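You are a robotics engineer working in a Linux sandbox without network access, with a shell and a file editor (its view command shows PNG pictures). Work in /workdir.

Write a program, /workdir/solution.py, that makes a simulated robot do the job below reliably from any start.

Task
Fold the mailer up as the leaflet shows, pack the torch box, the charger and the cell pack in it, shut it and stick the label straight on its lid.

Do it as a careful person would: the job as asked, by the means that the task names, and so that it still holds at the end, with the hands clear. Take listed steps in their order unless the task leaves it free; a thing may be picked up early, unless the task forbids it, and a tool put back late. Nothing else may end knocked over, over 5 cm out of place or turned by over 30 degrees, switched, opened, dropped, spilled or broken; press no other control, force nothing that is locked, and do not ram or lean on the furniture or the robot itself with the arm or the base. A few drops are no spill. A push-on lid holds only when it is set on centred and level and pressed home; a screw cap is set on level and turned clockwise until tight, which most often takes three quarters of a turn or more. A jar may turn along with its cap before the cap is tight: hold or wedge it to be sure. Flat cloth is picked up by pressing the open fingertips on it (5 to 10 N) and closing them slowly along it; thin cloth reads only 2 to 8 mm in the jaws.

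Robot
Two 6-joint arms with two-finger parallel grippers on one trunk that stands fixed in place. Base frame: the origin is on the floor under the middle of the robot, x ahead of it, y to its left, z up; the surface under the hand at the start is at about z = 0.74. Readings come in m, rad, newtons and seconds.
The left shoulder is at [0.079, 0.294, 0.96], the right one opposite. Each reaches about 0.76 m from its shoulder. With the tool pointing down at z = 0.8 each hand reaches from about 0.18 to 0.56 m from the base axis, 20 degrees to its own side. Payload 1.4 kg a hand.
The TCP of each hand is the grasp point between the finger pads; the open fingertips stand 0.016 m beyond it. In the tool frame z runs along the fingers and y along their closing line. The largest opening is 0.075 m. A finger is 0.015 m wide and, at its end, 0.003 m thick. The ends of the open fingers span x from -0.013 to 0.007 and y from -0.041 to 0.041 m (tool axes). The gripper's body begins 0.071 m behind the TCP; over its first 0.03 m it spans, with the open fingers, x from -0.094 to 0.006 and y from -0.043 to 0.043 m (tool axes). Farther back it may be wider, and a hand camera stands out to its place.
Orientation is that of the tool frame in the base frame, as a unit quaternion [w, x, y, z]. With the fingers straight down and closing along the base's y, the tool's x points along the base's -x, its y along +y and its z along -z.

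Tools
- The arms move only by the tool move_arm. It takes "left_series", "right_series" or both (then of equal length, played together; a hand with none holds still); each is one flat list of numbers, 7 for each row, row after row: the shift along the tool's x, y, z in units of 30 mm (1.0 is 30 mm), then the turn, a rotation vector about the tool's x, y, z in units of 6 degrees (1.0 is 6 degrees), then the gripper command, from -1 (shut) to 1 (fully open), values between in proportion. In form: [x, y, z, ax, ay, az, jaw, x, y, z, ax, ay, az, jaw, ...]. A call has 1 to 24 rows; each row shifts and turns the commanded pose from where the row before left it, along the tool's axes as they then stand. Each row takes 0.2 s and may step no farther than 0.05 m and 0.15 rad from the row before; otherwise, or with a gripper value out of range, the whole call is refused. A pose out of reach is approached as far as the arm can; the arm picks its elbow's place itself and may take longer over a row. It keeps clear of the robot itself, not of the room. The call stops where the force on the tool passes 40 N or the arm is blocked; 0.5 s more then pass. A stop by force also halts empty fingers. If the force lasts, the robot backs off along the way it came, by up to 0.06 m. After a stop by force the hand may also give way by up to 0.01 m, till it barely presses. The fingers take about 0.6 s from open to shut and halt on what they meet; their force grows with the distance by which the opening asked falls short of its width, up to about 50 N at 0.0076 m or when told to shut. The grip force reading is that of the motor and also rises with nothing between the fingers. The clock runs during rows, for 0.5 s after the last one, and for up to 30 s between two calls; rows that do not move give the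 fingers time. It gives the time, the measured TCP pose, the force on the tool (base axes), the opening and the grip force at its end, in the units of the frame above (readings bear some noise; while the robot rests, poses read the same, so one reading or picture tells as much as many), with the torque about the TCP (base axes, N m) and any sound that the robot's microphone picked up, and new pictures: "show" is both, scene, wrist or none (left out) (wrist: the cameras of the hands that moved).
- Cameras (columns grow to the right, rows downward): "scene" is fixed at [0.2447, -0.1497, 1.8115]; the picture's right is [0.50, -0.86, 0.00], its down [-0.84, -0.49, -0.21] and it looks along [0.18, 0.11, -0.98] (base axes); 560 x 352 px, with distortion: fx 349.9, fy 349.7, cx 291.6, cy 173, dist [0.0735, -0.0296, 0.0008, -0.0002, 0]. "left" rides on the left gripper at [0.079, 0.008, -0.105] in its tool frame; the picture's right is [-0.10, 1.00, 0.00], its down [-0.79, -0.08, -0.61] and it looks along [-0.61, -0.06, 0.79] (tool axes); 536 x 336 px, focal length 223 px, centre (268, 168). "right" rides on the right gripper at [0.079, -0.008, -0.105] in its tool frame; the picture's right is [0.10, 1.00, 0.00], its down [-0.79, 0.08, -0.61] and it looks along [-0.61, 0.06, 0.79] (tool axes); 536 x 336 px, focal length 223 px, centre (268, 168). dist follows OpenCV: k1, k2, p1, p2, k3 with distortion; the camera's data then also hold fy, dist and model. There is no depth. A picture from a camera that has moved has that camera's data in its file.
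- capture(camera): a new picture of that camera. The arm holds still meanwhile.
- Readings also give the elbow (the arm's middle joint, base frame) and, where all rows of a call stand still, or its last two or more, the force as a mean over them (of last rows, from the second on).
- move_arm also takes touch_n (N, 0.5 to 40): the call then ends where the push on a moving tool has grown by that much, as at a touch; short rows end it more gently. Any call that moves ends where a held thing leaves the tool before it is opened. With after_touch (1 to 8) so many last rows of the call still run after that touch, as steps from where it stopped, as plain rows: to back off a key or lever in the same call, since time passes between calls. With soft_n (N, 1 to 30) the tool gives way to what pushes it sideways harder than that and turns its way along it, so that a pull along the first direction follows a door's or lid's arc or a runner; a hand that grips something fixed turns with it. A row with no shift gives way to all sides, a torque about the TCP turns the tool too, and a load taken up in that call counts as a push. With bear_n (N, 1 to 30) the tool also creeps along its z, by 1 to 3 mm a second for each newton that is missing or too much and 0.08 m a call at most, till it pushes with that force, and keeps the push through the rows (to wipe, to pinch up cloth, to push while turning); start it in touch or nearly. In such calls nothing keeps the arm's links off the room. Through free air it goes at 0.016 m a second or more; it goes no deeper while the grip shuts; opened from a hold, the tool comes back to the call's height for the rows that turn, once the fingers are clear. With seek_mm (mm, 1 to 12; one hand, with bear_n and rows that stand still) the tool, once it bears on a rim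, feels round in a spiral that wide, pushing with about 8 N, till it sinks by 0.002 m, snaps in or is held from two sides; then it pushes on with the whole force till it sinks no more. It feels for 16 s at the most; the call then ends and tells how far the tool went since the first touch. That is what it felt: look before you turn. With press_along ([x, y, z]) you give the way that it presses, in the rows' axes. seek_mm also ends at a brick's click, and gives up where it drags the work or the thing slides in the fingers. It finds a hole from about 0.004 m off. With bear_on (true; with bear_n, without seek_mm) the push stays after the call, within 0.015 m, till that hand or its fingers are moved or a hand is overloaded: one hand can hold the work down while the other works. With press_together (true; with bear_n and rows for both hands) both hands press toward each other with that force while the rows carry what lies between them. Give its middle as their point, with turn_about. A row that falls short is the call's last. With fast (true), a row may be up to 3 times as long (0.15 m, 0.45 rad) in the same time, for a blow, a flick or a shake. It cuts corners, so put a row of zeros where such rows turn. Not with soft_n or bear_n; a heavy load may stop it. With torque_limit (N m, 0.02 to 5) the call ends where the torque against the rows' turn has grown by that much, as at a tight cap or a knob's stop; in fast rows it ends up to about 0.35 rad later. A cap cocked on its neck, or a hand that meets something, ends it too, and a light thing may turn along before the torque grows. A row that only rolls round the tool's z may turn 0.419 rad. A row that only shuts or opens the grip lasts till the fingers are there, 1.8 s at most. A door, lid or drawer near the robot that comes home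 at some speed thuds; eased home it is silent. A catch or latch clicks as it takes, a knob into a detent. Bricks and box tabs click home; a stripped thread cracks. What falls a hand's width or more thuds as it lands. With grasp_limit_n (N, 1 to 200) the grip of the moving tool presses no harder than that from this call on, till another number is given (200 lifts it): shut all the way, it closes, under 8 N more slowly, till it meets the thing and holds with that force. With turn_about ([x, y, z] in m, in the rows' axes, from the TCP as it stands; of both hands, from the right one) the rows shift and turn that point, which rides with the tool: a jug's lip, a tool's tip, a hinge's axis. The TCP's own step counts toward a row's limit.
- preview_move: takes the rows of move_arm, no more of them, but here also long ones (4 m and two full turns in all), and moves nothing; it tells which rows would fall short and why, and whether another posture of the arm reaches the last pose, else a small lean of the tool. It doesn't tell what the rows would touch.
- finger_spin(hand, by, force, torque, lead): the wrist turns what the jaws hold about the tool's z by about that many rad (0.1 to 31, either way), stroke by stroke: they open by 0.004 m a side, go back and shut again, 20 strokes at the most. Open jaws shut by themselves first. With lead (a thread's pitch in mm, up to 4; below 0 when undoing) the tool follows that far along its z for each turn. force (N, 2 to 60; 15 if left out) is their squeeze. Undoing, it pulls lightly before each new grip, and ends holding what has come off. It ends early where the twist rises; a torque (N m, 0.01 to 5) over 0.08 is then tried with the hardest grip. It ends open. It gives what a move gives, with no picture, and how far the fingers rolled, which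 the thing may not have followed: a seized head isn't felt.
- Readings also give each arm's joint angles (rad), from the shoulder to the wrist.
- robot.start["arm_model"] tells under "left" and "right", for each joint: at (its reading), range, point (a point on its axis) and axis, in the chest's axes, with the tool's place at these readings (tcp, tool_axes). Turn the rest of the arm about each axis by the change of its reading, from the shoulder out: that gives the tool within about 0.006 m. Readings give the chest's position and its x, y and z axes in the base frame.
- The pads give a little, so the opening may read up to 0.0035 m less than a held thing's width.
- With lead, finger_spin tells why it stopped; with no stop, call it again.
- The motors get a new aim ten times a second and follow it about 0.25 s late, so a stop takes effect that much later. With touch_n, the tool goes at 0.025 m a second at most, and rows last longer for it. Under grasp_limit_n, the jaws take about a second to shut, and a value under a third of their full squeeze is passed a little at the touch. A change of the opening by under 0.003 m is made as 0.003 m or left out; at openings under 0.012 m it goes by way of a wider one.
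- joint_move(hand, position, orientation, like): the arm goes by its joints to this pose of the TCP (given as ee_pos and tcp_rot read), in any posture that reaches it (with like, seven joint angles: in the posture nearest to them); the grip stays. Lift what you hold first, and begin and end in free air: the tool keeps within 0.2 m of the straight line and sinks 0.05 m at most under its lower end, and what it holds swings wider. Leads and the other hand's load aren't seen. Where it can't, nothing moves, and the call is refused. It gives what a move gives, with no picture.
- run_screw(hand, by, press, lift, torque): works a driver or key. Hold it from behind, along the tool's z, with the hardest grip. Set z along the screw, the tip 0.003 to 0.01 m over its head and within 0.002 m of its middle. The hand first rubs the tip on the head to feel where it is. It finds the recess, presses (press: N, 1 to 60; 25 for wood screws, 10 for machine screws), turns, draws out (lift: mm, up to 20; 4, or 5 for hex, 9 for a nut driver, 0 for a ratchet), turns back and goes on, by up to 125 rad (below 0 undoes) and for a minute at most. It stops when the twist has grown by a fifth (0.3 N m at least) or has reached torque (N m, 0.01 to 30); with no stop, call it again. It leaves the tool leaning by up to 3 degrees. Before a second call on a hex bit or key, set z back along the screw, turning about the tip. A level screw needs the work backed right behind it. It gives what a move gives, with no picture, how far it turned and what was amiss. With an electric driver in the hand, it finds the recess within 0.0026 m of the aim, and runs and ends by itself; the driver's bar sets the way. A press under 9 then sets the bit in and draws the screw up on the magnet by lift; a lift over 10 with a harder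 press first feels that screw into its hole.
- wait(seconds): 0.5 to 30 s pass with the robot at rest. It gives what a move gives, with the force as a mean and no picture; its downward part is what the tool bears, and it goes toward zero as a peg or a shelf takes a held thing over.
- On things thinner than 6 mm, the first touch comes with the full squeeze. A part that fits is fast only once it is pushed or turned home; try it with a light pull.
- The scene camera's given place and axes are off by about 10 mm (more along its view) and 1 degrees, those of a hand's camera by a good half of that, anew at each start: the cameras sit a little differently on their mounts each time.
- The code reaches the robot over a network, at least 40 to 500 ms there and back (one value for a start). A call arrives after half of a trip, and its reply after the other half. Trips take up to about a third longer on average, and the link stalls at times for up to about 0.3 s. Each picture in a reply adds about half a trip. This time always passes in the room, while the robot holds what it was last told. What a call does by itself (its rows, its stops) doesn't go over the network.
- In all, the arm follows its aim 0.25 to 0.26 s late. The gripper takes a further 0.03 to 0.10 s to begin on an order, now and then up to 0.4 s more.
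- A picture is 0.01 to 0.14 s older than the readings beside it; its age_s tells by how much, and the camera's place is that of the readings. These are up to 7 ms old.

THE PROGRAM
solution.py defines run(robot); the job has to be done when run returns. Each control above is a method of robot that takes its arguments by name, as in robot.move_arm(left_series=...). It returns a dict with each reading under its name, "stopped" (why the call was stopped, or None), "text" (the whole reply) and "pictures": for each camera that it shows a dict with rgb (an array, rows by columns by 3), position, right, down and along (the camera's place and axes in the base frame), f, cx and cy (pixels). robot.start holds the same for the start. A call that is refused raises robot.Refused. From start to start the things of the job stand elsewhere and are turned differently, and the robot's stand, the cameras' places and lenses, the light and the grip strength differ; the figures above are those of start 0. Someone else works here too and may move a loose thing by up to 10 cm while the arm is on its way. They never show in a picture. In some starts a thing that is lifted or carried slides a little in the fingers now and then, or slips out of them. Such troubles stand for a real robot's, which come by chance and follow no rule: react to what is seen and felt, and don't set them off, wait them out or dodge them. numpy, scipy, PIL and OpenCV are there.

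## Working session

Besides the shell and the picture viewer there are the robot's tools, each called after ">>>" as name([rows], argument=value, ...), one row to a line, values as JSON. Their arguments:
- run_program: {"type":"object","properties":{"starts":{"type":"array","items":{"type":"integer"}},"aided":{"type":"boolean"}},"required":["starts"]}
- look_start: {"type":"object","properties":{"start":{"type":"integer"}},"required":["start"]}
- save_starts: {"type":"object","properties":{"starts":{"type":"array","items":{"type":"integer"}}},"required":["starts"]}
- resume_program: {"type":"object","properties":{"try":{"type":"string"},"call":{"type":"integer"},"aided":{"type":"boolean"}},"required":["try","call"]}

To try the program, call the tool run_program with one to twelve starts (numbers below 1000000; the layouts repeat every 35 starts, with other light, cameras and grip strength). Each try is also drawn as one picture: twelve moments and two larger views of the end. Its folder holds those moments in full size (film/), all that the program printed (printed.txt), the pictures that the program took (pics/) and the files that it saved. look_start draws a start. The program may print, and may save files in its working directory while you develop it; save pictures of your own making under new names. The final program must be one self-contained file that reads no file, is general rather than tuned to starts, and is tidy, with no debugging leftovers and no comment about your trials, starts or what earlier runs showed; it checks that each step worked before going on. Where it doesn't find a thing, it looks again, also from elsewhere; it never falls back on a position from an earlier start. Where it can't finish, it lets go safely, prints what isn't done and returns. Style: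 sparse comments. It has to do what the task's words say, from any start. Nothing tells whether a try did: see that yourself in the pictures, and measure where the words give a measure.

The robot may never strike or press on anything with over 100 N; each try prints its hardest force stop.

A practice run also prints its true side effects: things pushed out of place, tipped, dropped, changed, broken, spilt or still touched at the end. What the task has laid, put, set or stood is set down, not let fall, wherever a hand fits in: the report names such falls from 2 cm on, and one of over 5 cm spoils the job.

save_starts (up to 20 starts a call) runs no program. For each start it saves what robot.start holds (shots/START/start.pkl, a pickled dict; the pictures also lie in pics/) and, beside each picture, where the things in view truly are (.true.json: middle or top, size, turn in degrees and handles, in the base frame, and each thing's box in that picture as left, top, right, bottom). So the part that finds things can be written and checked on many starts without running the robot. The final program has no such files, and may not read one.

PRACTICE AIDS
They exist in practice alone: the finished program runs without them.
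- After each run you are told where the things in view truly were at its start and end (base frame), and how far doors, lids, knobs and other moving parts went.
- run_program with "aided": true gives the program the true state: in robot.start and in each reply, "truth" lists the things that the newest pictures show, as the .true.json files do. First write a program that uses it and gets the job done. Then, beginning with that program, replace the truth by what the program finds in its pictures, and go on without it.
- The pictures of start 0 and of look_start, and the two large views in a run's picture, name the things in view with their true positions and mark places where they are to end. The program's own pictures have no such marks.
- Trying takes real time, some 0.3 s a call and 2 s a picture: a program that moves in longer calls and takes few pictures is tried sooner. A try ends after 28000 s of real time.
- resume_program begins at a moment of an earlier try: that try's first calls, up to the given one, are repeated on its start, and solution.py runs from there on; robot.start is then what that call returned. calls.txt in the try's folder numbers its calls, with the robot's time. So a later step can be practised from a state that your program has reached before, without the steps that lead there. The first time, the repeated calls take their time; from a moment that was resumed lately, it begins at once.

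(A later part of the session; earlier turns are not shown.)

```bash
cd /workdir && cat eyes.py hands.py
```

```text
CAMERAS = ('scene', 'left', 'right')
FLAW_MEAN = vec(*[0] * 9, 0.009, -0.011, 0, *[0] * 6)
FLAW_DOUBT = vec(*[0.03] * 6, *[0.003] * 3, *[0.008] * 3, *[0.007] * 3, *[0.012] * 3)
LABEL_OFFSET = 0.0235
LABEL_ON_FEEDER = frame([0, -LABEL_OFFSET, 0.075])
PLAN_STEP = 0.004
PLAN = np.mgrid[0.05:1.0:PLAN_STEP, -0.7:0.75:PLAN_STEP].transpose(1, 2, 0)


def untwist(T):
    return np.r_[T[:3, 3], rotvec(T[:3, :3])]


class Eyes(Room):
    """Calibrates the arms and cameras on the flat blank, and finds things."""

    def __init__(self, robot):
        super().__init__(robot)
        self.cast = {c: colour_cast(self.picture(c)) for c in CAMERAS}
        self.mount = {h: inv(self.reading(h)) @ pose_of(self.picture(h)) for h in HANDS}
        self.tweak = {c: np.zeros(6) for c in CAMERAS}
        self.bare, self.foot, self.mirages, self.holder = np.zeros(PLAN.shape[:2], bool), 0.7, [], None

    def picture(self, camera):
        if camera not in self.pictures:
            self.pictures[camera] = self.robot.capture(camera=camera)['pictures'][camera]
        return self.pictures[camera]

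    def eye(self, camera, given):
        """Where a camera truly is."""
        if camera in HANDS:
            given = self.truly(camera, given @ inv(self.mount[camera])) @ self.mount[camera]
        return given @ twist(self.tweak[camera])

    def shot(self, camera):
        arms = []
        for h in HANDS:
            balls = body(h, self.pose(h), self.width(h))
            upper = [[*(shoulder(h) + s * (balls[-1, :3] - shoulder(h))), 0.045] for s in np.linspace(0, 1, 6)]
            arms += [*balls[:2 * len(FINGER_BALLS)]] if h == camera else [*balls, *upper]
        picture = self.picture(camera)
        return Shot(picture, self.eye(camera, pose_of(picture)), self.cast[camera], arms)

    def plan_view(self, shot, image, outside=0):
        """A picture laid out on the table's grid."""
        X = np.dstack([PLAN, np.full(PLAN.shape[:2], TABLE)])
        return shot.sample(image, np.where(apply(inv(shot.T), X)[..., 2:] > 0.02, shot.project(X), -9), outside)

    def find_blank(self):
        """Searches the whole table for the flat blank."""
        shot = self.shot('scene')
        votes = self.plan_view(shot, 2 * shot.card - 1 + shot.hidden)
        offers = []
        for yaw in rad(np.arange(0, 360, 5)):
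            mask = np.zeros((161, 161), np.float32)
            for outline in OUTLINES:
                cv2.fillConvexPoly(mask, np.int32(np.round(outline @ rot(EZ * yaw)[1::-1, :2].T / PLAN_STEP + 80)), 1)
            _, score, _, (j, i) = cv2.minMaxLoc(cv2.filter2D(votes, -1, mask, borderType=cv2.BORDER_CONSTANT))
            offers.append((score / mask.sum(), *PLAN[i, j], yaw))
        score, *place = max(offers)
        fit = Fit([shot], flat(*place), {}, np.r_[0.003, 0.003, 0.02, np.zeros(len(NAMES) + 6)]).solve()
        self.say('blank', score, fit.found, fit.quality)  #d
        if score < 0.3:
            raise Stuck('the flat mailer is not in view')
        self.M, self.angle = fit.mailer()

    def find_leaflet(self):
        shot = self.shot('scene')
        light = self.plan_view(shot, shot.light * (1 - shot.arms))
        level = np.median(light[(light > 0) & (np.abs(PLAN - [0.55, 0.1]) < [0.12, 0.5]).all(-1)])
        bright = np.uint8((light > 1.3 * level) & (np.abs(PLAN - [0.72, 0.08]) < [0.15, 0.45]).all(-1))
        bright = cv2.morphologyEx(cv2.morphologyEx(bright, cv2.MORPH_OPEN, np.ones((2, 2))), cv2.MORPH_CLOSE, np.ones((5, 5)))
        n, labels, stats, _ = cv2.connectedComponentsWithStats(bright)
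        boards = [k for k in range(1, n) if stats[k, cv2.CC_STAT_WIDTH] * PLAN_STEP > 0.25]
        if boards:
            board = labels == max(boards, key=lambda k: stats[k, cv2.CC_STAT_AREA])
            self.foot = np.percentile(PLAN[board.argmax(0)[board.any(0)], 0, 0], 25)
        self.things['leaflet'] = flat(self.foot + SIZE['leaflet'][0] / 2, 0, 0)

    def tour(self, hand, seed, count=12):
        """Poses that show the blank to a hand's camera and differ in all joints."""
        rng = np.random.default_rng(seed)
        corners, offers = apply(self.M, CORNERS.reshape(-1, 3)), []
        for _ in range(20000):
            place = rng.uniform([0.27, -0.15, 0.85], [0.52, 0.45, 0.98]) * [1, SIDE[hand], 1]
            T = frame(place, ori(-SIDE[hand] * rng.uniform(-40, 110), rng.uniform(-10, 55), rng.uniform(-60, 60)))
            eye = T @ self.mount[hand]
            c = apply(inv(eye), corners)
            if (eye[0, 3] > 0.22 and (np.abs(c[:, :2]) < c[:, 2:] * [1.1, 0.7]).all(1).mean() > 0.5
                    and self.reach(hand, T) > 0.035 and self.room(hand, [T], 0.075)[0] > 0.02):
                offers.append((ik(hand, T)[0] * [2, 2, 2, 1, 1, 0.7], T))
                if len(offers) == 150:
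                    break
        chosen = offers[:1]
        while len(chosen) < min(count, len(offers)):
            chosen.append(max(offers, key=lambda a: min(norm(a[0] - b[0]) for b in chosen)))
        q = chosen[0][0]
        while chosen:
            q, T = chosen.pop(int(np.argmin([norm(a[0] - q) for a in chosen])))
            yield T

    def sight(self, hand, T):
        """Measures where a hand's camera is, against the blank."""
        self.travel(hand, T, 0.075, exact=False)
        shot = self.shot(hand)
        fit = Fit([shot], self.M, {}, np.r_[np.zeros(Fit.SIZE), [0.02] * 3, [0.06] * 3]).solve()
        self.say('sight', fit.found, fit.quality, quiet=True)  #d
        if fit.quality < 0.68 or fit.found < 50:
            return []
        scatter = np.linalg.inv(fit.H[-6:, -6:] + 100 * np.eye(6)) + np.diag([0.0008 ** 2] * 3 + [0.003 ** 2] * 3)
        return [(hand, pose_of(self.picture(hand)), shot.T @ twist(fit.x[-6:]), np.linalg.cholesky(np.linalg.inv(scatter)).T)]

    def calibrate(self):
        views = []
        for seed in range(5):
            for hand in HANDS:
                if sum(view[0] == hand for view in views) < 9:
                    for T in self.tour(hand, seed):
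                        views += self.sight(hand, T)
                    self.stand_off(hand)
                    before = self.M
                    self.find_blank()
                    if spread(before, self.M) > 0.003:
                        views = []
                    else:
                        self.M = before
            if all(sum(view[0] == hand for view in views) >= 9 for hand in HANDS):
                break
        else:
            raise Stuck('the hand cameras do not see the blank well enough')

        def misfit(z):
            for hand, part in zip(HANDS, z[3:].reshape(2, 18)):
                flaws = FLAW_MEAN * np.where(np.arange(18) == 9, SIDE[hand], 1) + FLAW_DOUBT * part
                self.flaws[hand], self.tweak[hand] = flaws[:12], flaws[12:]
            D = self.M @ flat(*z[:3] * 0.03, 0) @ inv(self.M)
            return np.concatenate([W @ untwist(inv(D @ T) @ self.eye(hand, given)) for hand, given, T, W in views] + [z])
        z = least_squares(misfit, least_squares(misfit, np.zeros(39), max_nfev=3).x, loss='soft_l1', f_scale=2, ftol=1e-3).x
        residual = misfit(z)
        self.say('calibrated', len(views), residual[:-39].std(), *[deg(self.flaws[h][:6]) for h in HANDS])  #d
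        self.M = self.M @ flat(*z[:3] * 0.03, 0)
        self.cmd = {h: self.pose(h) for h in HANDS}
        self.tweak['scene'] = Fit([self.shot('scene')], self.M, {}, np.r_[np.zeros(Fit.SIZE), [0.01] * 3, [0.017] * 3]).solve().x[-6:]

    def note_table(self):
        """Adds what the scene picture shows of the bare table."""
        shot = self.shot('scene')
        light, hue = self.plan_view(shot, shot.soft.mean(2) * (1 - shot.arms)), self.plan_view(shot, shot.hue)
        level = np.median(light[(light > 0) & (np.abs(PLAN - [0.5, 0]) < [0.15, 0.45]).all(-1)])
        shade = np.log(np.maximum(light, 1) / level)
        even = cv2.morphologyEx(shade, cv2.MORPH_GRADIENT, np.ones((3, 3))) < 0.16
        self.bare |= even & (np.abs(shade) < 0.4) & (np.abs(hue) < 0.16) | (self.plan_view(shot, shot.card) > 0.5)

    def spot(self, name, cameras, within=1):
        """Where the pictures of this moment show a thing, if they do, within some way of where it was."""
        offers = []
        for camera in cameras:
            shot = self.shot(camera)
            for misfit, P in sightings(shot, *(('label', TABLE + 0.075) if name == 'feeder' else (name, TABLE)), self.foot - 0.006):
                if name == 'feeder':
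                    P = flat(*P[:2, 3], (heading(P) + np.pi / 4) % (np.pi / 2) - 0.75 * np.pi) @ frame(EY * LABEL_OFFSET)
                if name != 'feeder' and block_gap(vec([*P[:2, 3], TABLE + 0.01, 0]), self.things['feeder'], SIZE['feeder'])[0] < 0:
                    continue
                away = norm(P[:2, 3] - self.things[name][:2, 3]) if name in self.things else 0.05
                doubts = sum(k == name and norm(P[:2, 3] - p) < 0.04 for k, p in self.mirages)
                if away < within and misfit < np.interp(away, [0.02, 0.04, 0.14, 0.2], [0.0045, 0.0028, 0.0028, 0.002]):
                    offers.append((misfit + 0.01 * min(away, 0.3) + 0.002 * norm(shot.T[:3, 3] - P[:3, 3]) + 0.002 * doubts, P))
        return min(offers, key=lambda o: o[0])[1] if offers else None

    def stand_off(self, hand):
        if hand != self.holder and not len(self.load[hand]) and spread(self.cmd[hand], aside(hand)) > 0.01:
            self.travel(hand, aside(hand), exact=False)

    def find(self, name):
        """Looks for a thing, from other places too if need be."""
        side = 1 if name in ('torch box', 'charger') else -1
        if name in self.things:
            side = np.sign(self.things[name][1, 3])
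        views = [(y, turn) for way in (side, -side) for y, turn in way * vec([0.36, 0], [0.12, 30], [0.4, -40], [0.02, -20])]
        for k, (y, turn) in enumerate([(0, 0)] + views):
            hand = 'left' if y > 0 else 'right'
            if y and hand != self.holder and not len(self.load[hand]):
                if abs(y) < 0.2:
                    self.stand_off(OTHER[hand])
                self.travel(hand, frame([0.33, y, 0.96], ori(turn, 10)), 0.075, exact=False)
            P = self.spot(name, ('scene', hand) if y else CAMERAS, 0.15 if k < 2 else 1)
            if P is not None:
                self.say('found', name, P, self.off(name, P))  #d
                self.things[name] = P
                self.wall = min(self.wall, P[1, 3] - 0.11)
                return P
            self.record('miss', CAMERAS, name=name)  #d
        raise Stuck(f'the {name} is nowhere to be seen')

    def survey(self):
        for hand in HANDS:
            self.stand_off(hand)
        self.find_blank()
        self.find_leaflet()
        if not self.recall():  #d
            self.calibrate()  #D
        gauge(self)  #d
        self.find_leaflet()
        self.note_table()
        self.travel('left', frame([0.22, 0.54, 0.98], ori(50)), exact=False)
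        self.travel('right', frame([0.33, -0.05, 0.96], ori(30)), exact=False)
        self.note_table()
        self.record('survey', CAMERAS)  #d
        for name in ('feeder',) + ITEMS:
            self.find(name)
        self.level = TABLE + 0.005
        for hand in (R, L):
            self.stand_off(hand)

    def look(self, cameras=CAMERAS, shift=6, **expected):
        """Fits the mailer to new pictures. It may have shifted by some mm; for hinges, give (angle, doubt) in degrees."""
        shots = [self.shot(camera) for camera in cameras]
        self.angle.update({name: angle for name, (angle, _) in expected.items()})
        hinges = [rad(expected[name][1] if name in expected else 3 * (abs(self.angle[name]) > 3)) for name in NAMES]
        eyes = [[0.0005] * 3 + [0.001] * 3 if shot.far else [0.0015] * 3 + [0.006] * 3 for shot in shots]
        self.record('look', cameras, shift=shift, expected=expected)  #d
        fit = Fit(shots, self.M, self.angle, np.r_[vec(1, 1, 7) * shift / 1000, hinges, np.ravel(eyes)]).solve()
        self.M, self.angle = fit.mailer()
        self.judge(fit)  #d
        return fit


FLIP_U, FLIP_Y = np.diag([-1., 1, 1]), np.diag([1., -1, 1])
NOTHING = np.zeros((0, 4))


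def raised(T, height):
    return frame(EZ * height) @ T


def grasps(leans, sides=(0,), backs=(90, -90)):
    """The tool's frames on an item that it takes."""
    turns = [ori(back, lean, side) for side in sides for lean in leans for back in backs]
    return [frame(vec(0, 0, 0.005) - R @ TIP + R[:, 0] * [1, 1, 0] * 0.004, R) for R in turns]


def span(name, G):
    return SIZE[name][int(abs(G[1, 1]) > 0.7)]


class Hands(Eyes):
    """Moves that are told in the mailer's frame, and the handling of the items."""

    def pushing(self, hand, T, force, point=TIP):
        """The command that pushes from T with `force`, or with as much of it as is within reach."""
        for share in (1, 0.9, 0.8, 0.7, 0.6, 0.4):
            command = forcing(hand, T, share * force, point)
            if self.reach(hand, command) > 0.002:
                break
        return command

    def at(self, hand, u, v, z, turn, finger=0, push=(0, 0, 0), point=None):
        """Command for a fingertip at (u, v, z) mm that pushes with `push`; given for the left hand, mirrored for the right."""
        p, R, tip, push = vec(u, v, z) / 1000, ori(*turn), TIP + EY * finger / 1000, vec(*push)
        if hand == 'right':
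            p, R, tip, push = FLIP_U @ p, FLIP_U @ R @ FLIP_Y, FLIP_Y @ tip, FLIP_U @ push
        T = self.M @ frame(p - R @ tip, R)
        return self.pushing(hand, T, self.M[:3, :3] @ push, tip if point is None else point) if push.any() else T

    def tip(self, hand, finger=0):
        return apply(inv(self.M) @ self.pose(hand), TIP + EY * finger / 1000 * SIDE[hand]) * 1000 * [SIDE[hand], 1, 1]

    def settle(self, hand, T, tries=2):
        """Corrects the command until the measured pose is T."""
        for _ in range(tries):
            if spread(self.pose(hand), T) > 0.0025:
                self.go(hand, self.cmd[hand] @ inv(self.pose(hand)) @ T, step=0.01)

    def fits(self, hand, poses, jaw, skip=None):
        """The least margin of some poses, to the arm's reach and to the things on the table."""
        reach = min(self.reach(hand, T) for T in poses)
        if reach < 0:
            return reach
        balls = np.vstack([body(hand, T, jaw) for T in poses])
        gaps = [block_gap(balls, P, SIZE[name]).min() for name, P in self.things.items() if name != skip]
        return min(reach, (balls[:, 1] - balls[:, 3]).min() - self.wall, *gaps)

    def best_grasp(self, name, places, offers, hands=HANDS):
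        """The margin, hand and grasp that suit an item at all these places."""
        best = (-9, None, None)
        for k, G in enumerate(offers):
            for hand in hands:
                margin = min(self.fits(hand, [raised(P @ G, h) for P in places for h in (0, 0.04)], span(name, G) + 0.025, name), 0.025)
                margin *= 1 - 0.006 * k - max(0, -places[0][1, 3] * SIDE[hand])
                best = max(best, (margin, hand, G), key=lambda b: b[0])
        return best

    def still_there(self, hand, name):
        """Looks at a thing from close by; true if it lies about where it was seen."""
        before = self.things[name]
        self.record('hover', [hand], name=name)  #d
        P = self.spot(name, [hand], 0.14)
        P = self.spot(name, ['scene'], 0.14) if P is None else P
        if P is None:
            self.mirages.append((name, before[:2, 3]))
            self.stand_off(hand)
            self.find(name)
            return False
        self.things[name] = P if P[:3, 0] @ before[:3, 0] > 0 else P @ flat(0, 0, np.pi, 0)
        self.say('hover', name, P, self.off(name, P))  #d
        return spread(self.things[name], before) < 0.04

    def hover(self, hand, name, T, jaw):
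        self.travel(hand, raised(T @ frame(-EZ * 0.05), 0.02), jaw)
        return self.still_there(hand, name)

    def pick(self, hand, name, G):
        """Takes an item; gives the tool's frame on it, or None."""
        size = SIZE[name]
        self.stand_off(OTHER[hand])
        if not self.hover(hand, name, self.things[name] @ G, span(name, G) + 0.028):
            return None
        P = self.things[name]
        self.go(hand, raised(P @ G, 0.03), step=0.015, rest=1)
        again = self.spot(name, [hand], 0.14)
        self.record('hover', [hand], name=name)  #d
        if again is not None and norm(again[:2, 3] - P[:2, 3]) > 0.02:
            self.things[name] = again
            return None
        self.settle(hand, raised(P @ G, 0.03), 1)
        self.go(hand, raised(self.cmd[hand], -0.029), step=0.008, rest=1)
        self.go(hand, (self.cmd[hand], 0), rest=6, grasp_limit_n=12)
        self.say('pick', name, apply(inv(P) @ self.pose(hand), TIP) * 1000, self.width(hand))  #d
        if not self.holds(hand, span(name, G)):
            self.go(hand, [(self.cmd[hand], 0.075)] * 3 + [raised(self.cmd[hand], 0.06)])
            return None
        held = inv(P) @ self.pose(hand)
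        tip, across = apply(held, TIP), np.round(G[:3, 1])
        held = frame(-across * (tip @ across)) @ about(tip, np.cross(held[:3, 1], across)) @ held
        del self.things[name]
        self.girth[hand] = span(name, G)
        self.load[hand] = placed(inv(held), vec(*[[0, y * (size[1] - size[0]) / 2, size[2] / 2, size[0] / 2] for y in (-1, 0, 1)]))
        return held

    def holds(self, hand, width, give=0.008):
        return -give < self.width(hand) - width < 0.004

    def release(self, hand, name, P, rise):
        self.check_load(hand)
        self.go(hand, (self.cmd[hand], self.girth[hand] + 0.01), rest=3)
        self.load[hand], self.girth[hand], self.things[name] = NOTHING, 0, P
        self.go(hand, raised(self.cmd[hand], rise), step=0.02)

    def lift(self, hand):
        self.go(hand, raised(self.cmd[hand], 0.035), step=0.015)
        self.check_load(hand)

    def lose(self, hand, name):
        """An item has slipped out; it lies somewhere under the hand."""
        T = self.pose(hand)
        self.say('SLIPPED', name, hand, self.true_place(name))  #d
        self.record('slipped', CAMERAS, name=name)  #d
        self.load[hand], self.girth[hand], self.things[name] = NOTHING, 0, flat(*T[:2, 3], heading(T) + np.pi / 2)
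        self.go(hand, (raised(T, 0.04), 0.04), step=0.02)

    def drag(self, name):
        """Draws an item that is out of reach toward the robot with a fingertip."""
        P = self.things[name]
        hand = 'left' if P[1, 3] > 0 else 'right'
        inward = unit((shoulder(hand) - P[:3, 3]) * [1, 1, 0])
        offers = [ori(deg(np.arctan2(-inward[1], -inward[0])), lean) for lean in (20, 30, 40, 50, 60)]

        def on(R, way=0, z=0):
            return frame(self.things[name][:3, 3] + inward * (way + 0.005) + EZ * (SIZE[name][2] + z) - R @ TIP, R)
        R = max(offers, key=lambda R: min(self.fits(hand, [on(R), on(R, 0, 0.04)], 0, name), 0.025))
        way = np.clip(norm((shoulder(hand) - P[:3, 3])[:2]) - 0.44, 0.05, 0.15)
        if self.hover(hand, name, on(R), 0.06):
            self.go(hand, [(on(R, 0, 0.03), 0), on(R, 0, 0.012)], step=0.012)
            self.go(hand, [on(R)] + [forcing(hand, on(R, s), -EZ * 4 + inward * 2 * (s > 0), TIP) for s in (0, way)], step=0.008)
            self.go(hand, raised(self.pose(hand), 0.06), step=0.015)
            self.things[name] = frame(inward * way) @ self.things[name]

    def parking(self, name, keep_out):
        """The nearest free place from which an item can be packed; None if it lies at such a place."""
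        P, size = self.things[name], vec(*SIZE[name])
        bare = self.bare.copy()
        for item in ITEMS:
            if item in self.things:
                bare |= block_gap(np.dstack([PLAN, np.full(PLAN.shape, [TABLE, 0.02])]), self.things[item], SIZE[item]) < 0
        bare = cv2.morphologyEx(np.uint8(bare), cv2.MORPH_CLOSE, np.ones((3, 3)))
        space = cv2.distanceTransform(bare, cv2.DIST_L2, 3) * PLAN_STEP
        offers = [(0, P)]
        for x, y in PLAN[::4, ::4][space[::4, ::4] > 0.055]:
            if max(self.foot - 0.46, 0.27) < x < 0.56 and self.wall + 0.1 < y < 0.62 and y * P[1, 3] > 0:
                away = np.arctan2(y - 0.3 * np.sign(y), x - 0.06) - np.pi / 2
                offers += [(0.05 + norm([x, y] - P[:2, 3]) + 0.05 * abs(turn), flat(x, y, away + turn)) for turn in (0, -0.6, 0.6)]
        others = np.vstack([keep_out] + [placed(Q, vec(*[[0, y, 0.02, 0.035] for y in (-0.025, 0.025)]))
                                         for item, Q in self.things.items() if item in ITEMS and item != name])
        best = (-1, P)
        for _, Q in sorted(offers, key=lambda o: o[0]):
            near = others[norm(others[:, :2] - Q[:2, 3], axis=1) < 0.15]
            margin = min([*block_gap(near, Q, size), 0.02])
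            if margin > best[0]:
                margin = min(margin, self.best_grasp(name, [Q], grasps([35, 30]), ['left' if Q[1, 3] > 0 else 'right'])[0])
                best = max(best, (margin + 0.011 * (Q is P), Q), key=lambda b: b[0])
            if best[0] > 0.0175:
                break
        self.say('parking', name, best[0], best[1])  #d
        return None if best[1] is P else best[1]

    def park(self, name, keep_out):
        """Sets an item where it is out of the way and well to take."""
        for _ in range(8):
            Q = self.parking(name, keep_out)
            if Q is None:
                return
            P, offers = self.things[name], grasps((20, 35, 5, -10, 50), (0, 10, -10), (90, -90, 0, 180)[:4 if SIZE[name][1] < 0.06 else 2])
            margin, hand, G, Q = max(((*self.best_grasp(name, [P, end], offers), end) for end in (Q, Q @ flat(0, 0, np.pi, 0))), key=lambda b: b[0])
            self.say('grasp', hand, margin)  #d
            if margin < 0.004 and norm((P[:3, 3] - shoulder('left' if P[1, 3] > 0 else 'right'))[:2]) > 0.48:
                self.drag(name)
            else:
                held = self.pick(hand, name, G)
                if held is not None:
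                    try:
                        self.lift(hand)
                        self.travel(hand, raised(Q @ held, 0.035))
                        self.go(hand, raised(Q @ held, -0.002), step=0.007, rest=1)
                        self.release(hand, name, Q, 0.05)
                    except Slipped:
                        self.lose(hand, name)
            self.stand_off(hand)
            self.find(name)
        raise Stuck(f'the {name} could not be set aside')
```

```bash
cd /workdir && cat sites.py devh.py m6.py m7.py res.py mk.sh lg.sh ll.sh
```

```text
WALLS = {'F': 90, 'B': 42}
# Pairs of notches that cage the flat blank between two fingertips: each tip's place (mm) and its way out.
NOTCHES = [[(s * u, v, s * 0.7, 0.7), (-s * 156.5, -68, -s * 0.7, -0.7)] for u, v in ((156.5, 68), (87.5, 245)) for s in (1, -1)]
NOTCHES.append([(s * 104, 127.8, s * 1.5, 0.55) for s in (1, -1)])
HOLD_FRONT, HOLD_SIDE = [(-62, -61, 36, (0, 27, 0)), (-100, -61, 110, (0, 27, 0))], [(-95, -8, 25, (90, 32, 0))]
HOLD_EARS = [(-95, 30, 85, (90, 53, 0)), (-95, 50, 100, (90, 0, 0)), (-130, -6, -32, (90, 42, 7))]
AT_EARS = [(-185, 80, 14, (62, 14, -58)), (-133, 56, 27, (32, 42, -58)), (-128, -80, 42, (0, 32, 10)), (-128, -80, 92, (0, 32, 10))]
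AT_SIDE = [(-153, -90, -65, (86, 25, 11)), (-265, 16, 14, (90, 25, -58)), (-190, 16, 22, (90, 25, -62)),
           (-75, 24, -8, (90, 46, 0)), (-95, 24, 90, (90, 50, 0))]
AT_WINGS = [(-80, 20, 146, (102, 30, 0)), (-149, 62, 189, (0, 30, 0)), (-146, 54, 135, (0, 57, 0)), (-97, -34, 36, (90, 46, 0)), (-37, 0, 110, (90, 35, 0))]
AT_LID = [(-37, 62, 239, (0, 47, 0)), (-19, 104, 176, (6, 51, 80)), (6, 60, 234, (0, 59, -8)), (40, 34, 90, (90, 5, -28))]
# Each stage: where the mailer would best lie, its hinges, and the left and right hands' most telling poses.
STAGES = {
    'flat': ((0.38, 0.05), {}, [(-175, 92, 53, (90, -8, -42)), (-190, 92, 10, (90, -8, -42)), (-59, -41, 57, (90, 0, -68)),
                                (-30, 160, 190, (90, 42, 0)), (-175, 196, 10, (90, 20, -55))],
             [(-63, -78, -47, (0, -6, 25)), (-25, 25, 30, (90, 22, -15)), (-90, -55, 190, (0, 27, 34))]),
    'left ears': ((0.39, 0.03), WALLS, AT_EARS + HOLD_FRONT, HOLD_FRONT + [(-62, -42, 28, (0, 27, -35))]),
    'right ears': ((0.39, 0.05), WALLS, HOLD_FRONT, AT_EARS),
    'left side': ((0.45, 0.05), {**WALLS, 'B': 90}, AT_SIDE + HOLD_FRONT, HOLD_EARS),
    'right side': ((0.45, 0.08), {**WALLS, 'B': 90, 'Lo': 90, 'Lt': 90, 'Li': 90}, HOLD_SIDE, AT_SIDE),
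    'packing': ((0.42, 0.01), {**WALLS, 'B': 90, **{s + p: 90 for s in 'LR' for p in 'oti'}},
                AT_WINGS + AT_LID, AT_WINGS + [(-45, 70, 35, (90, 4, -38)), (-10, -62, 120, (0, 10, 68))])}


def card_balls(M, angles):
    """Small balls all over the card."""
    out = []
    for T, corners in zip(frames(M, angles), CORNERS):
        low, high = corners.min(0), corners.max(0)
        us, vs = (np.linspace(low[k], high[k], int((high[k] - low[k]) / 0.025) + 2) for k in (0, 1))
        out.append(apply(T, [[u, v, 0] for u in us for v in vs]))
    return np.pad(np.vstack(out), ((0, 0), (0, 1)))


def least(cost, starts, steps):
    runs = [minimize(cost, x, method='Nelder-Mead', options=dict(initial_simplex=np.vstack([x, x + np.diag(steps)]), maxfev=90)) for x in starts]
    return min(runs, key=lambda run: run.fun).x


class Sites(Hands):
    """Plans where the mailer lies at each stage, and gets it there."""

    def crowding(self, card, arms=NOTHING):
        """How badly the card and the arms come up against what cannot be moved."""
        balls = np.vstack([card, arms])
        gaps = [block_gap(balls, self.things['feeder'], SIZE['feeder']).min() - 0.01, self.foot - (balls[:, 0] + balls[:, 3]).max() + 0.008,
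                card[:, 0].min() - 0.16, (balls[:, 1] - balls[:, 3]).min() - self.wall]
        return sum(max(0, 0.02 - g) + 15 * max(0, 0.01 - g) for g in gaps)

    def site(self, stage, margin=lambda M: 1):
        """The best place for a stage, and the balls that the card and the arms fill there; `margin` is one more to be kept."""
        home, angles, *specs = STAGES[stage]
        poses = [(hand, inv(self.M) @ self.at(hand, *spec)) for hand, some in zip(HANDS, specs) for spec in some]
        card = card_balls(np.eye(4), angles)

        def filled(M):
            return placed(M, card), np.vstack([body(hand, M @ T, 0.05) for hand, T in poses])

        def cost(p):
            M = flat(*p)
            reach = np.array([self.reach(hand, M @ T) for hand, T in poses] + [margin(M)])
            strain = np.maximum(0.022 - reach, 0).sum() + 5 * np.maximum(0.004 - reach, 0).sum()
            return strain + self.crowding(*filled(M)) + 0.4 * (((p - [*home, -np.pi / 2]) * [1.5, 1, 0.3]) ** 2).sum()
        grid = [vec(home[0] + x, y, rad(yaw)) for x in (0, -0.03) for y in np.arange(-0.06, 0.3, 0.04) for yaw in (-90, -80)]
        p = least(cost, sorted(grid, key=cost)[:2], [0.015, 0.02, -0.08])
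        self.say('site', stage, flat(*p), cost(p), min(self.reach(hand, flat(*p) @ T) for hand, T in poses), self.crowding(*filled(flat(*p))), margin(flat(*p)))  #d
        return flat(*p), np.vstack(filled(flat(*p)))

    def strokes(self, goal):
        """The flat blank's places on its way to the goal."""
        turn = wrap(heading(goal) - heading(self.M))
        count, card, way = int(abs(turn) / 0.7) + 1, card_balls(np.eye(4), {}), [self.M]
        for k in range(1, count):
            def place(p):
                return flat(*p, heading(self.M) + turn * k / count) @ frame(-EY * 0.06)

            def cost(p):
                swept = [place(p), blend(way[-1], place(p), 0.5), blend(place(p), goal, 0.5 if k == count - 1 else 0)]
                return sum(self.crowding(placed(M, card)) for M in swept) + 0.4 * norm(p - [0.44, 0.06]) ** 2
            way.append(place(least(cost, [apply(way[-1], EY * 0.06)[:2]], [0.02, 0.03])))
        return way[1:] + [goal]

    def plan(self, last_margin):
        """Chooses the sites and clears the items out of them."""
        self.sites, keep_out = {}, []
        for stage in STAGES:
            self.sites[stage], balls = self.site(stage, last_margin) if stage == 'packing' else self.site(stage)
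            keep_out.append(balls)
        way = [self.M] + self.strokes(self.sites['flat'])
        keep_out += [card_balls(blend(A, B, s), {}) for A, B in zip(way, way[1:]) for s in (0.25, 0.5, 0.75, 1)]
        self.keep_out = np.vstack(keep_out)
        for name in sorted(ITEMS, key=lambda name: self.things[name][0, 3]):
            self.park(name, self.keep_out[self.keep_out[:, 2] - self.keep_out[:, 3] < TABLE + 0.05])

    def in_notch(self, M, notch, turn, z=-3, out=0):
        u, v, du, dv = notch
        return frame(apply(M, vec(u + out * du, v + out * dv, z) / 1000) - turn @ TIP, turn)

    def caging(self, places, notches):
        """The margin with which the hands can follow two notches through some places, and each hand's notch and turn."""
        notches = sorted(notches, key=lambda notch: -apply(places[1], vec(*notch[:2], 0) / 1000)[1])
        plan, margins = {}, []
        for hand, notch in zip(HANDS, notches):
            x, y, _ = apply(places[1], vec(*notch[:2], 0) / 1000) - shoulder(hand)
            best = (-9, None)
            for k, (off, lean) in enumerate((off, lean) for off in (0, -45, 45, -90, 90) for lean in (20, 32, 44)):
                turn = ori(deg(np.arctan2(y, x)) + off * SIDE[hand], lean)
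                if best[0] < 0.025 - 3e-4 * k:
                    poses = [self.in_notch(M, notch, turn, z) for M in places for z in (0, 50)]
                    best = max(best, (min(self.fits(hand, poses, 0), 0.025) - 3e-4 * k, turn), key=lambda b: b[0])
            plan[hand] = notch, best[1]
            margins.append(best[0])
        margins += [gap(*(body(h, self.in_notch(M, *plan[h])) for h in HANDS)) - 0.03 for M in places]
        return min(margins), plan

    def stroke(self, goal):
        end, offers = self.strokes(goal)[0], []
        for share in (1, 0.7, 0.45, 0.25):
            places = [blend(self.M, end, share * s) for s in (0, 0.5, 1)]
            offers += [(*self.caging(places, notches), places[2]) for notches in NOTCHES]
            best = max(offers, key=lambda offer: offer[0] - 0.006 * (offer[1][L][0] in NOTCHES[-1]))
            if best[0] > 0.008:
                break
        self.say('stroke', share, best[0], best[2])  #d
        return best[1:]

    def slide(self, goal):
        """Slides the flat blank toward the goal, between two fingertips that stand in notches of its outline."""
        plan, end = self.stroke(goal)

        def both(*way):
            return {h: [self.in_notch(M, *plan[h], *more) for M, *more in way] for h in HANDS}
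        self.travel_both(*[(self.in_notch(self.M, *plan[h], 50, 10), 0) for h in HANDS])
        if not self.unmoved():
            return
        self.move(**both((self.M, 14, 10)), step=0.02)
        self.move(**both((self.M, -3, 10), (self.M, -3, -2)), step=0.005)
        self.move(**both(*[(blend(self.M, end, s),) for s in np.linspace(0.2, 1, 5)]), step=0.012, rest=1)
        aim = end
        for k in range(3):
            self.M = frame(np.mean([(self.pose(h) - self.in_notch(aim, *plan[h]))[:3, 3] for h in HANDS], 0) * [1, 1, 0]) @ aim
            lost = self.look(shift=10).quality < 0.45
            self.say('lag', self.M, *[self.tip(h) * [SIDE[h], 1, 1] - [*plan[h][0][:2], 0] for h in HANDS])  #d
            if lost or k == 2 or not 0.009 < spread(self.M, end) < 0.05:
                break
            aim = end @ inv(self.M) @ aim
            self.move(**both((aim,)), step=0.008, rest=1)
        self.move(**{h: [raised(self.pose(h), z) for z in (0.002, 0.015, 0.09)] for h in HANDS}, step=0.02)
        if lost or self.look().quality < 0.6:
            self.refind()
        self.say('slid', end)  #d

    def refind(self):
        for hand in HANDS:
            self.stand_off(hand)
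        self.find_blank()

    def unmoved(self, **expected):
        """Whether the mailer still lies where the hands were sent to."""
        before = self.M
        if self.look(**expected).quality < 0.5:
            self.refind()
            return False
        return spread(before, self.M) < 0.015

    def approach(self, left=None, right=None, **expected):
        """Brings the hands up to the mailer, and anew if it was moved meanwhile."""
        for _ in range(4):
            for hand, goal in zip(HANDS, (left, right)):
                if goal:
                    self.travel(hand, *goal())
            if self.unmoved(**expected):
                return
        raise Stuck('the mailer does not stay in its place')


import pickle, time as _time, base64, zlib, traceback
np.set_printoptions(precision=4, suppress=True, linewidth=170)
SHORT={'left inner wall':'Li','left wall top':'Lt','left outer wall':'Lo','right inner wall':'Ri','right wall top':'Rt','right outer wall':'Ro','front wall':'F','back wall':'B','lid':'lid','tuck flap':'tuck','left front ear':'eLF','right front ear':'eRF','left back ear':'eLB','right back ear':'eRB','left lid wing':'wL','right lid wing':'wR'}
RESUME = None
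LOG = open('log.txt', 'w', buffering=1)
REC = open('looks.pkl', 'wb')
class Spy:
    def __init__(s, robot):
        s.r, s.n, s.Refused, s.start, s.truth, s.known, s.time = robot, 0, robot.Refused, robot.start, {}, {}, 0
        s.keep(robot.start)
    def keep(s, r):
        if 'truth' in r:
            s.truth = {t['name']: t for t in (r['truth']['things'] if isinstance(r['truth'], dict) else r['truth'])}
            s.known.update(s.truth)
        s.time = r.get('time', s.time)
        t = [l for l in r['text'].split('\n') if any(k in l for k in ('stopped', 'reach', 'sound', 'heard', 'short by'))]
        if t: print('   ! #%d' % s.n, ' / '.join(t).replace('out of reach, approached as far as the arm can', '')[:200], file=LOG)
        return r
    def __getattr__(s, name):
        def call(**k):
            s.n += 1
            return s.keep(getattr(s.r, name)(**k))
        return call
def true_state(j, known=False):
    t = j.robot.known if known else j.robot.truth
    m = t.get('mailer')
    angle = {v: t['mailer ' + k]['now'] for k, v in SHORT.items() if 'mailer ' + k in t}
    if not m: return None, angle
    angle['floor'] = m['tilt']
    return flat(*m['centre'][:2], rad(m['yaw'])) @ frame(-EY * 0.0615 * (1 - np.cos(rad(m['tilt'])))), angle
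def true_thing(j, name):
    t = j.robot.known.get('label' if name == 'feeder' else name)
    return t and flat(*t['centre'][:2], rad(t['yaw'])) @ frame(EY * 0.0235 * (name == 'feeder'))
def fmt(a):
    if isinstance(a, (float, np.floating)): return '%.4g' % a
    if isinstance(a, np.ndarray) and a.shape == (4, 4): return '(%.0f %.0f %.0f)' % (*a[:2, 3] * 1000, deg(heading(a)))
    if isinstance(a, np.ndarray): return '[' + ' '.join('%.3g' % v for v in a.ravel()) + ']'
    return str(a)
def say(j, *a, quiet=False):
    if quiet: return print(*map(fmt, a[1:]), end='; ', file=LOG)
    out = []
    for h in HANDS:
        if h in [x for x in a if isinstance(x, str)] and j.M is not None:
            out.append('tip %.0f %.0f %.0f' % tuple(apply(inv(j.M) @ j.pose(h), TIP) * 1000) + ' F %.0f %.0f %.0f' % tuple(j.M[:3, :3].T @ j.force(h)) + ' w%.1f' % (j.width(h) * 1000))
    M, angle = true_state(j)
    s = ' '.join('%s=%.0f' % kv for kv in angle.items() if abs(kv[1]) > 1.5)
    if s == getattr(say, 'last', None): s = '='
    else: say.last = s
    print('#%d' % j.robot.n, *[fmt(x)[:1] if isinstance(x, str) and x in HANDS else fmt(x) for x in a], *out, '|', s, fmt(M) if M is not None else '', file=LOG)
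Rig.say = say
def record(j, kind, cameras, **more):
    shots = []
    for c in cameras:
        p = j.picture(c); got = []
        keep = Shot.__init__
        Shot.__init__ = lambda self, picture, *a: got.extend(a)
        j.shot(c); Shot.__init__ = keep
        shots.append((c, {**p, 'rgb': cv2.imencode('.png', np.asarray(p['rgb']))[1]}, *got))
    pickle.dump(dict(kind=kind, call=j.robot.n, shots=shots, truth=dict(j.robot.truth), known=dict(j.robot.known), M=j.M, angle=dict(j.angle), things=dict(j.things), poses={h: j.pose(h) for h in HANDS}, **more), REC); REC.flush()
Rig.record = record
def checkpoint(j, name):
    state = {k: v for k, v in vars(j).items() if k not in ('robot', 'last', 'pictures')}
    pickle.dump((name, j.robot.n, state, j.robot.known), open('ck_%s.pkl' % name, 'wb'))
    print('== %s #%d t=%.0f real=%.0f cpu=%.0f' % (name, j.robot.n, j.robot.time, _time.time() - T0, _time.process_time()), file=LOG)
T0 = _time.time()

TRUE_LOOK = True
CALIBS = {}
def start_key(j): return tuple(np.round(np.r_[j.robot.start['pictures']['scene']['position'], j.robot.start['left_ee_pos'][:2]], 2).tolist())
def recall(j):
    j.key, j.gauge = start_key(j), None
    if j.key in CALIBS:
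        j.flaws, j.tweak = CALIBS[j.key]; j.cmd = {h: j.pose(h) for h in HANDS}; j.find_blank()
        return True
def gauge(j):
    if getattr(j, 'gauge', None) is None:
        M = true_state(j, True)[0]
        j.gauge = np.eye(4) if M is None else j.M @ inv(M)
        pickle.dump((j.key, (j.flaws, j.tweak)), open('calib.pkl', 'wb'))
    return j.gauge
def off(j, name, P):
    Q = true_thing(j, name)
    if Q is None: return ''
    D = inv(gauge(j) @ Q) @ P
    return 'off %.0f %.0f %.0f' % (*D[:2, 3] * 1000, (deg(heading(D)) + 90) % 180 - 90)
def true_place(j, name):
    M, P = true_state(j, True)[0], true_thing(j, name)
    return '' if M is None or P is None else fmt(inv(M) @ P) + ' z%.0f' % (j.robot.known[name]['centre'][2] * 1000 - 740)
def judge(j, fit):
    M, angle = true_state(j)
    text = 'q%.2f/%d' % (fit.quality, fit.found)
    if M is not None:
        D = inv(gauge(j) @ M) @ j.M
        text += ' dM %.0f %.0f %.1f' % (*D[:2, 3] * 1000, deg(heading(D)))
    text += ''.join(' %s%+.0f' % (k, j.angle[k] - v) for k, v in angle.items() if abs(j.angle[k] - v) > 4)
    print('   look #%d' % j.robot.n, text, file=LOG)
    if TRUE_LOOK:
        fixed = [k for k, v in angle.items() if abs(j.angle[k] - v) > 10]
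        if M is not None and (spread(gauge(j) @ M, j.M) > 0.007 or fit.quality < 0.6): j.M, fit.quality = gauge(j) @ M, 1; fixed.append('M')
        j.angle.update({k: angle[k] for k in fixed if k in angle})
        if fixed: print('   OVERRIDE', *fixed, file=LOG)
STOP_AT = None
class Done(Exception): pass
def mark(j, name):
    j.say(name); checkpoint(j, name)
    if name == STOP_AT: raise Done(name)
for _f in (recall, off, true_place, judge, mark): setattr(Rig, _f.__name__, _f)
def guarded(work):
    try: work()
    except Done: pass
    except Exception as e:
        print(traceback.format_exc(limit=-3), file=LOG); print('ENDED', repr(e))
def resumed(robot):
    cks = [pickle.loads(zlib.decompress(base64.b64decode(r))) for r in RESUME]
    where = robot.capture(camera='scene')['pictures']['scene']['position']
    name, n, state, known = min(cks, key=lambda c: norm(np.array(c[2]['key'][:3]) - where)); n += 1
    j = Job.__new__(Job); vars(j).update(state); j.robot = Spy(robot); j.robot.n = n; j.robot.known = {**known, **j.robot.known}; j.note(robot.start)
    return j
def label_state(j):
    t, M = j.robot.known.get('label', {}), true_state(j, True)[0]
    if not t: return ''
    c = apply(gauge(j), t['centre'])
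    return 'label in tool %s on box %s tilt %s z %s feeder %s' % (fmt(apply(inv(j.pose('right')), c) * 1000), fmt(inv(M) @ flat(*t['centre'][:2], rad(t['yaw']))), t['tilt'], t['foot_top_z'], j.robot.known.get('label feeder', {}).get('centre'))
Rig.label_state = label_state
def hinge_z(j):
    t = j.robot.truth.get('mailer back wall'); m = j.robot.truth.get('mailer')
    P = inv(j.M) @ j.pose('right')
    return 'lean %.0f' % deg(np.arctan2(P[1, 2], -P[2, 2])) + (' floorz %.0f' % (m['foot_top_z'][1] * 1000 - 743) if m else '')
Rig.hinge_z = hinge_z
Rig.variant = (6, 3, 40)

def run(robot):
    j = Job(Spy(robot))
    def work():
        j.survey(); j.mark('survey'); j.prepare(); j.mark('parked'); j.erect(); j.finish()
    guarded(work)

def run(robot):
    j = resumed(robot)
    def work():
        j.until('shut the lid', lambda: j.angle['lid'] > 84, j.lid_step, 7)
        j.back_off()
        j.stand_off(L)
        j.mark('shut')
        j.look()
        j.lay_label(j.take_label())
        j.stand_off(R)
        j.look()
        j.mark('label')
    guarded(work)
# res.py TRY NAME [TRY NAME ...] -> resume.py holds the checkpoints; prints the call numbers
import sys,pickle,base64,zlib
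out=[]
for t,n in zip(sys.argv[1::2],sys.argv[2::2]):
    raw=open(f'runs/{t}/ck_{n}.pkl','rb').read(); print(t,'call',pickle.loads(raw)[1]); out.append(base64.b64encode(zlib.compress(raw)))
open('resume.py','w').write('\nRESUME = %r\n'%out)
#!/bin/bash
cat "$@" > solution.py && python -c "import ast;ast.parse(open('solution.py').read())" && echo built
#!/bin/bash
# lg.sh RUN FROM [TO] : compact log
grep -vE "site |parking|^  File|^    [a-z~^ ]" runs/$1/log.txt | sed -n "/$2/,/${3:-NEVER}/p" | sed -E 's/ \(1 is at the shoulder\)//; s/; the commanded pose is now the measured one//' | cut -c1-${W:-170}
#!/bin/bash
# ll.sh RUN FROM TO : log without the settled hinges
W=400 ./lg.sh $1 "$2" "$3" | sed -E 's/ e[LR][FB]=(8[5-9]|9[0-4])\b//g; s/ F=(8[7-9]|9[0-2])\b//; s/ [LR]o=(89|90|91)\b//g' | if [ -n "$LID" ]; then sed -E 's/ [LR]i=(9[0-9]|10[0-6])\b//g; s/ [LR]t=(7[4-9]|8[0-9]|90)\b//g; s/ B=(8[8-9]|9[0-2])\b//; s/ [LR][oit][+-][0-9]+//g; s/ e[LR][FB][+-][0-9]+//g'; else cat; fi | cut -c1-${C:-150}
```

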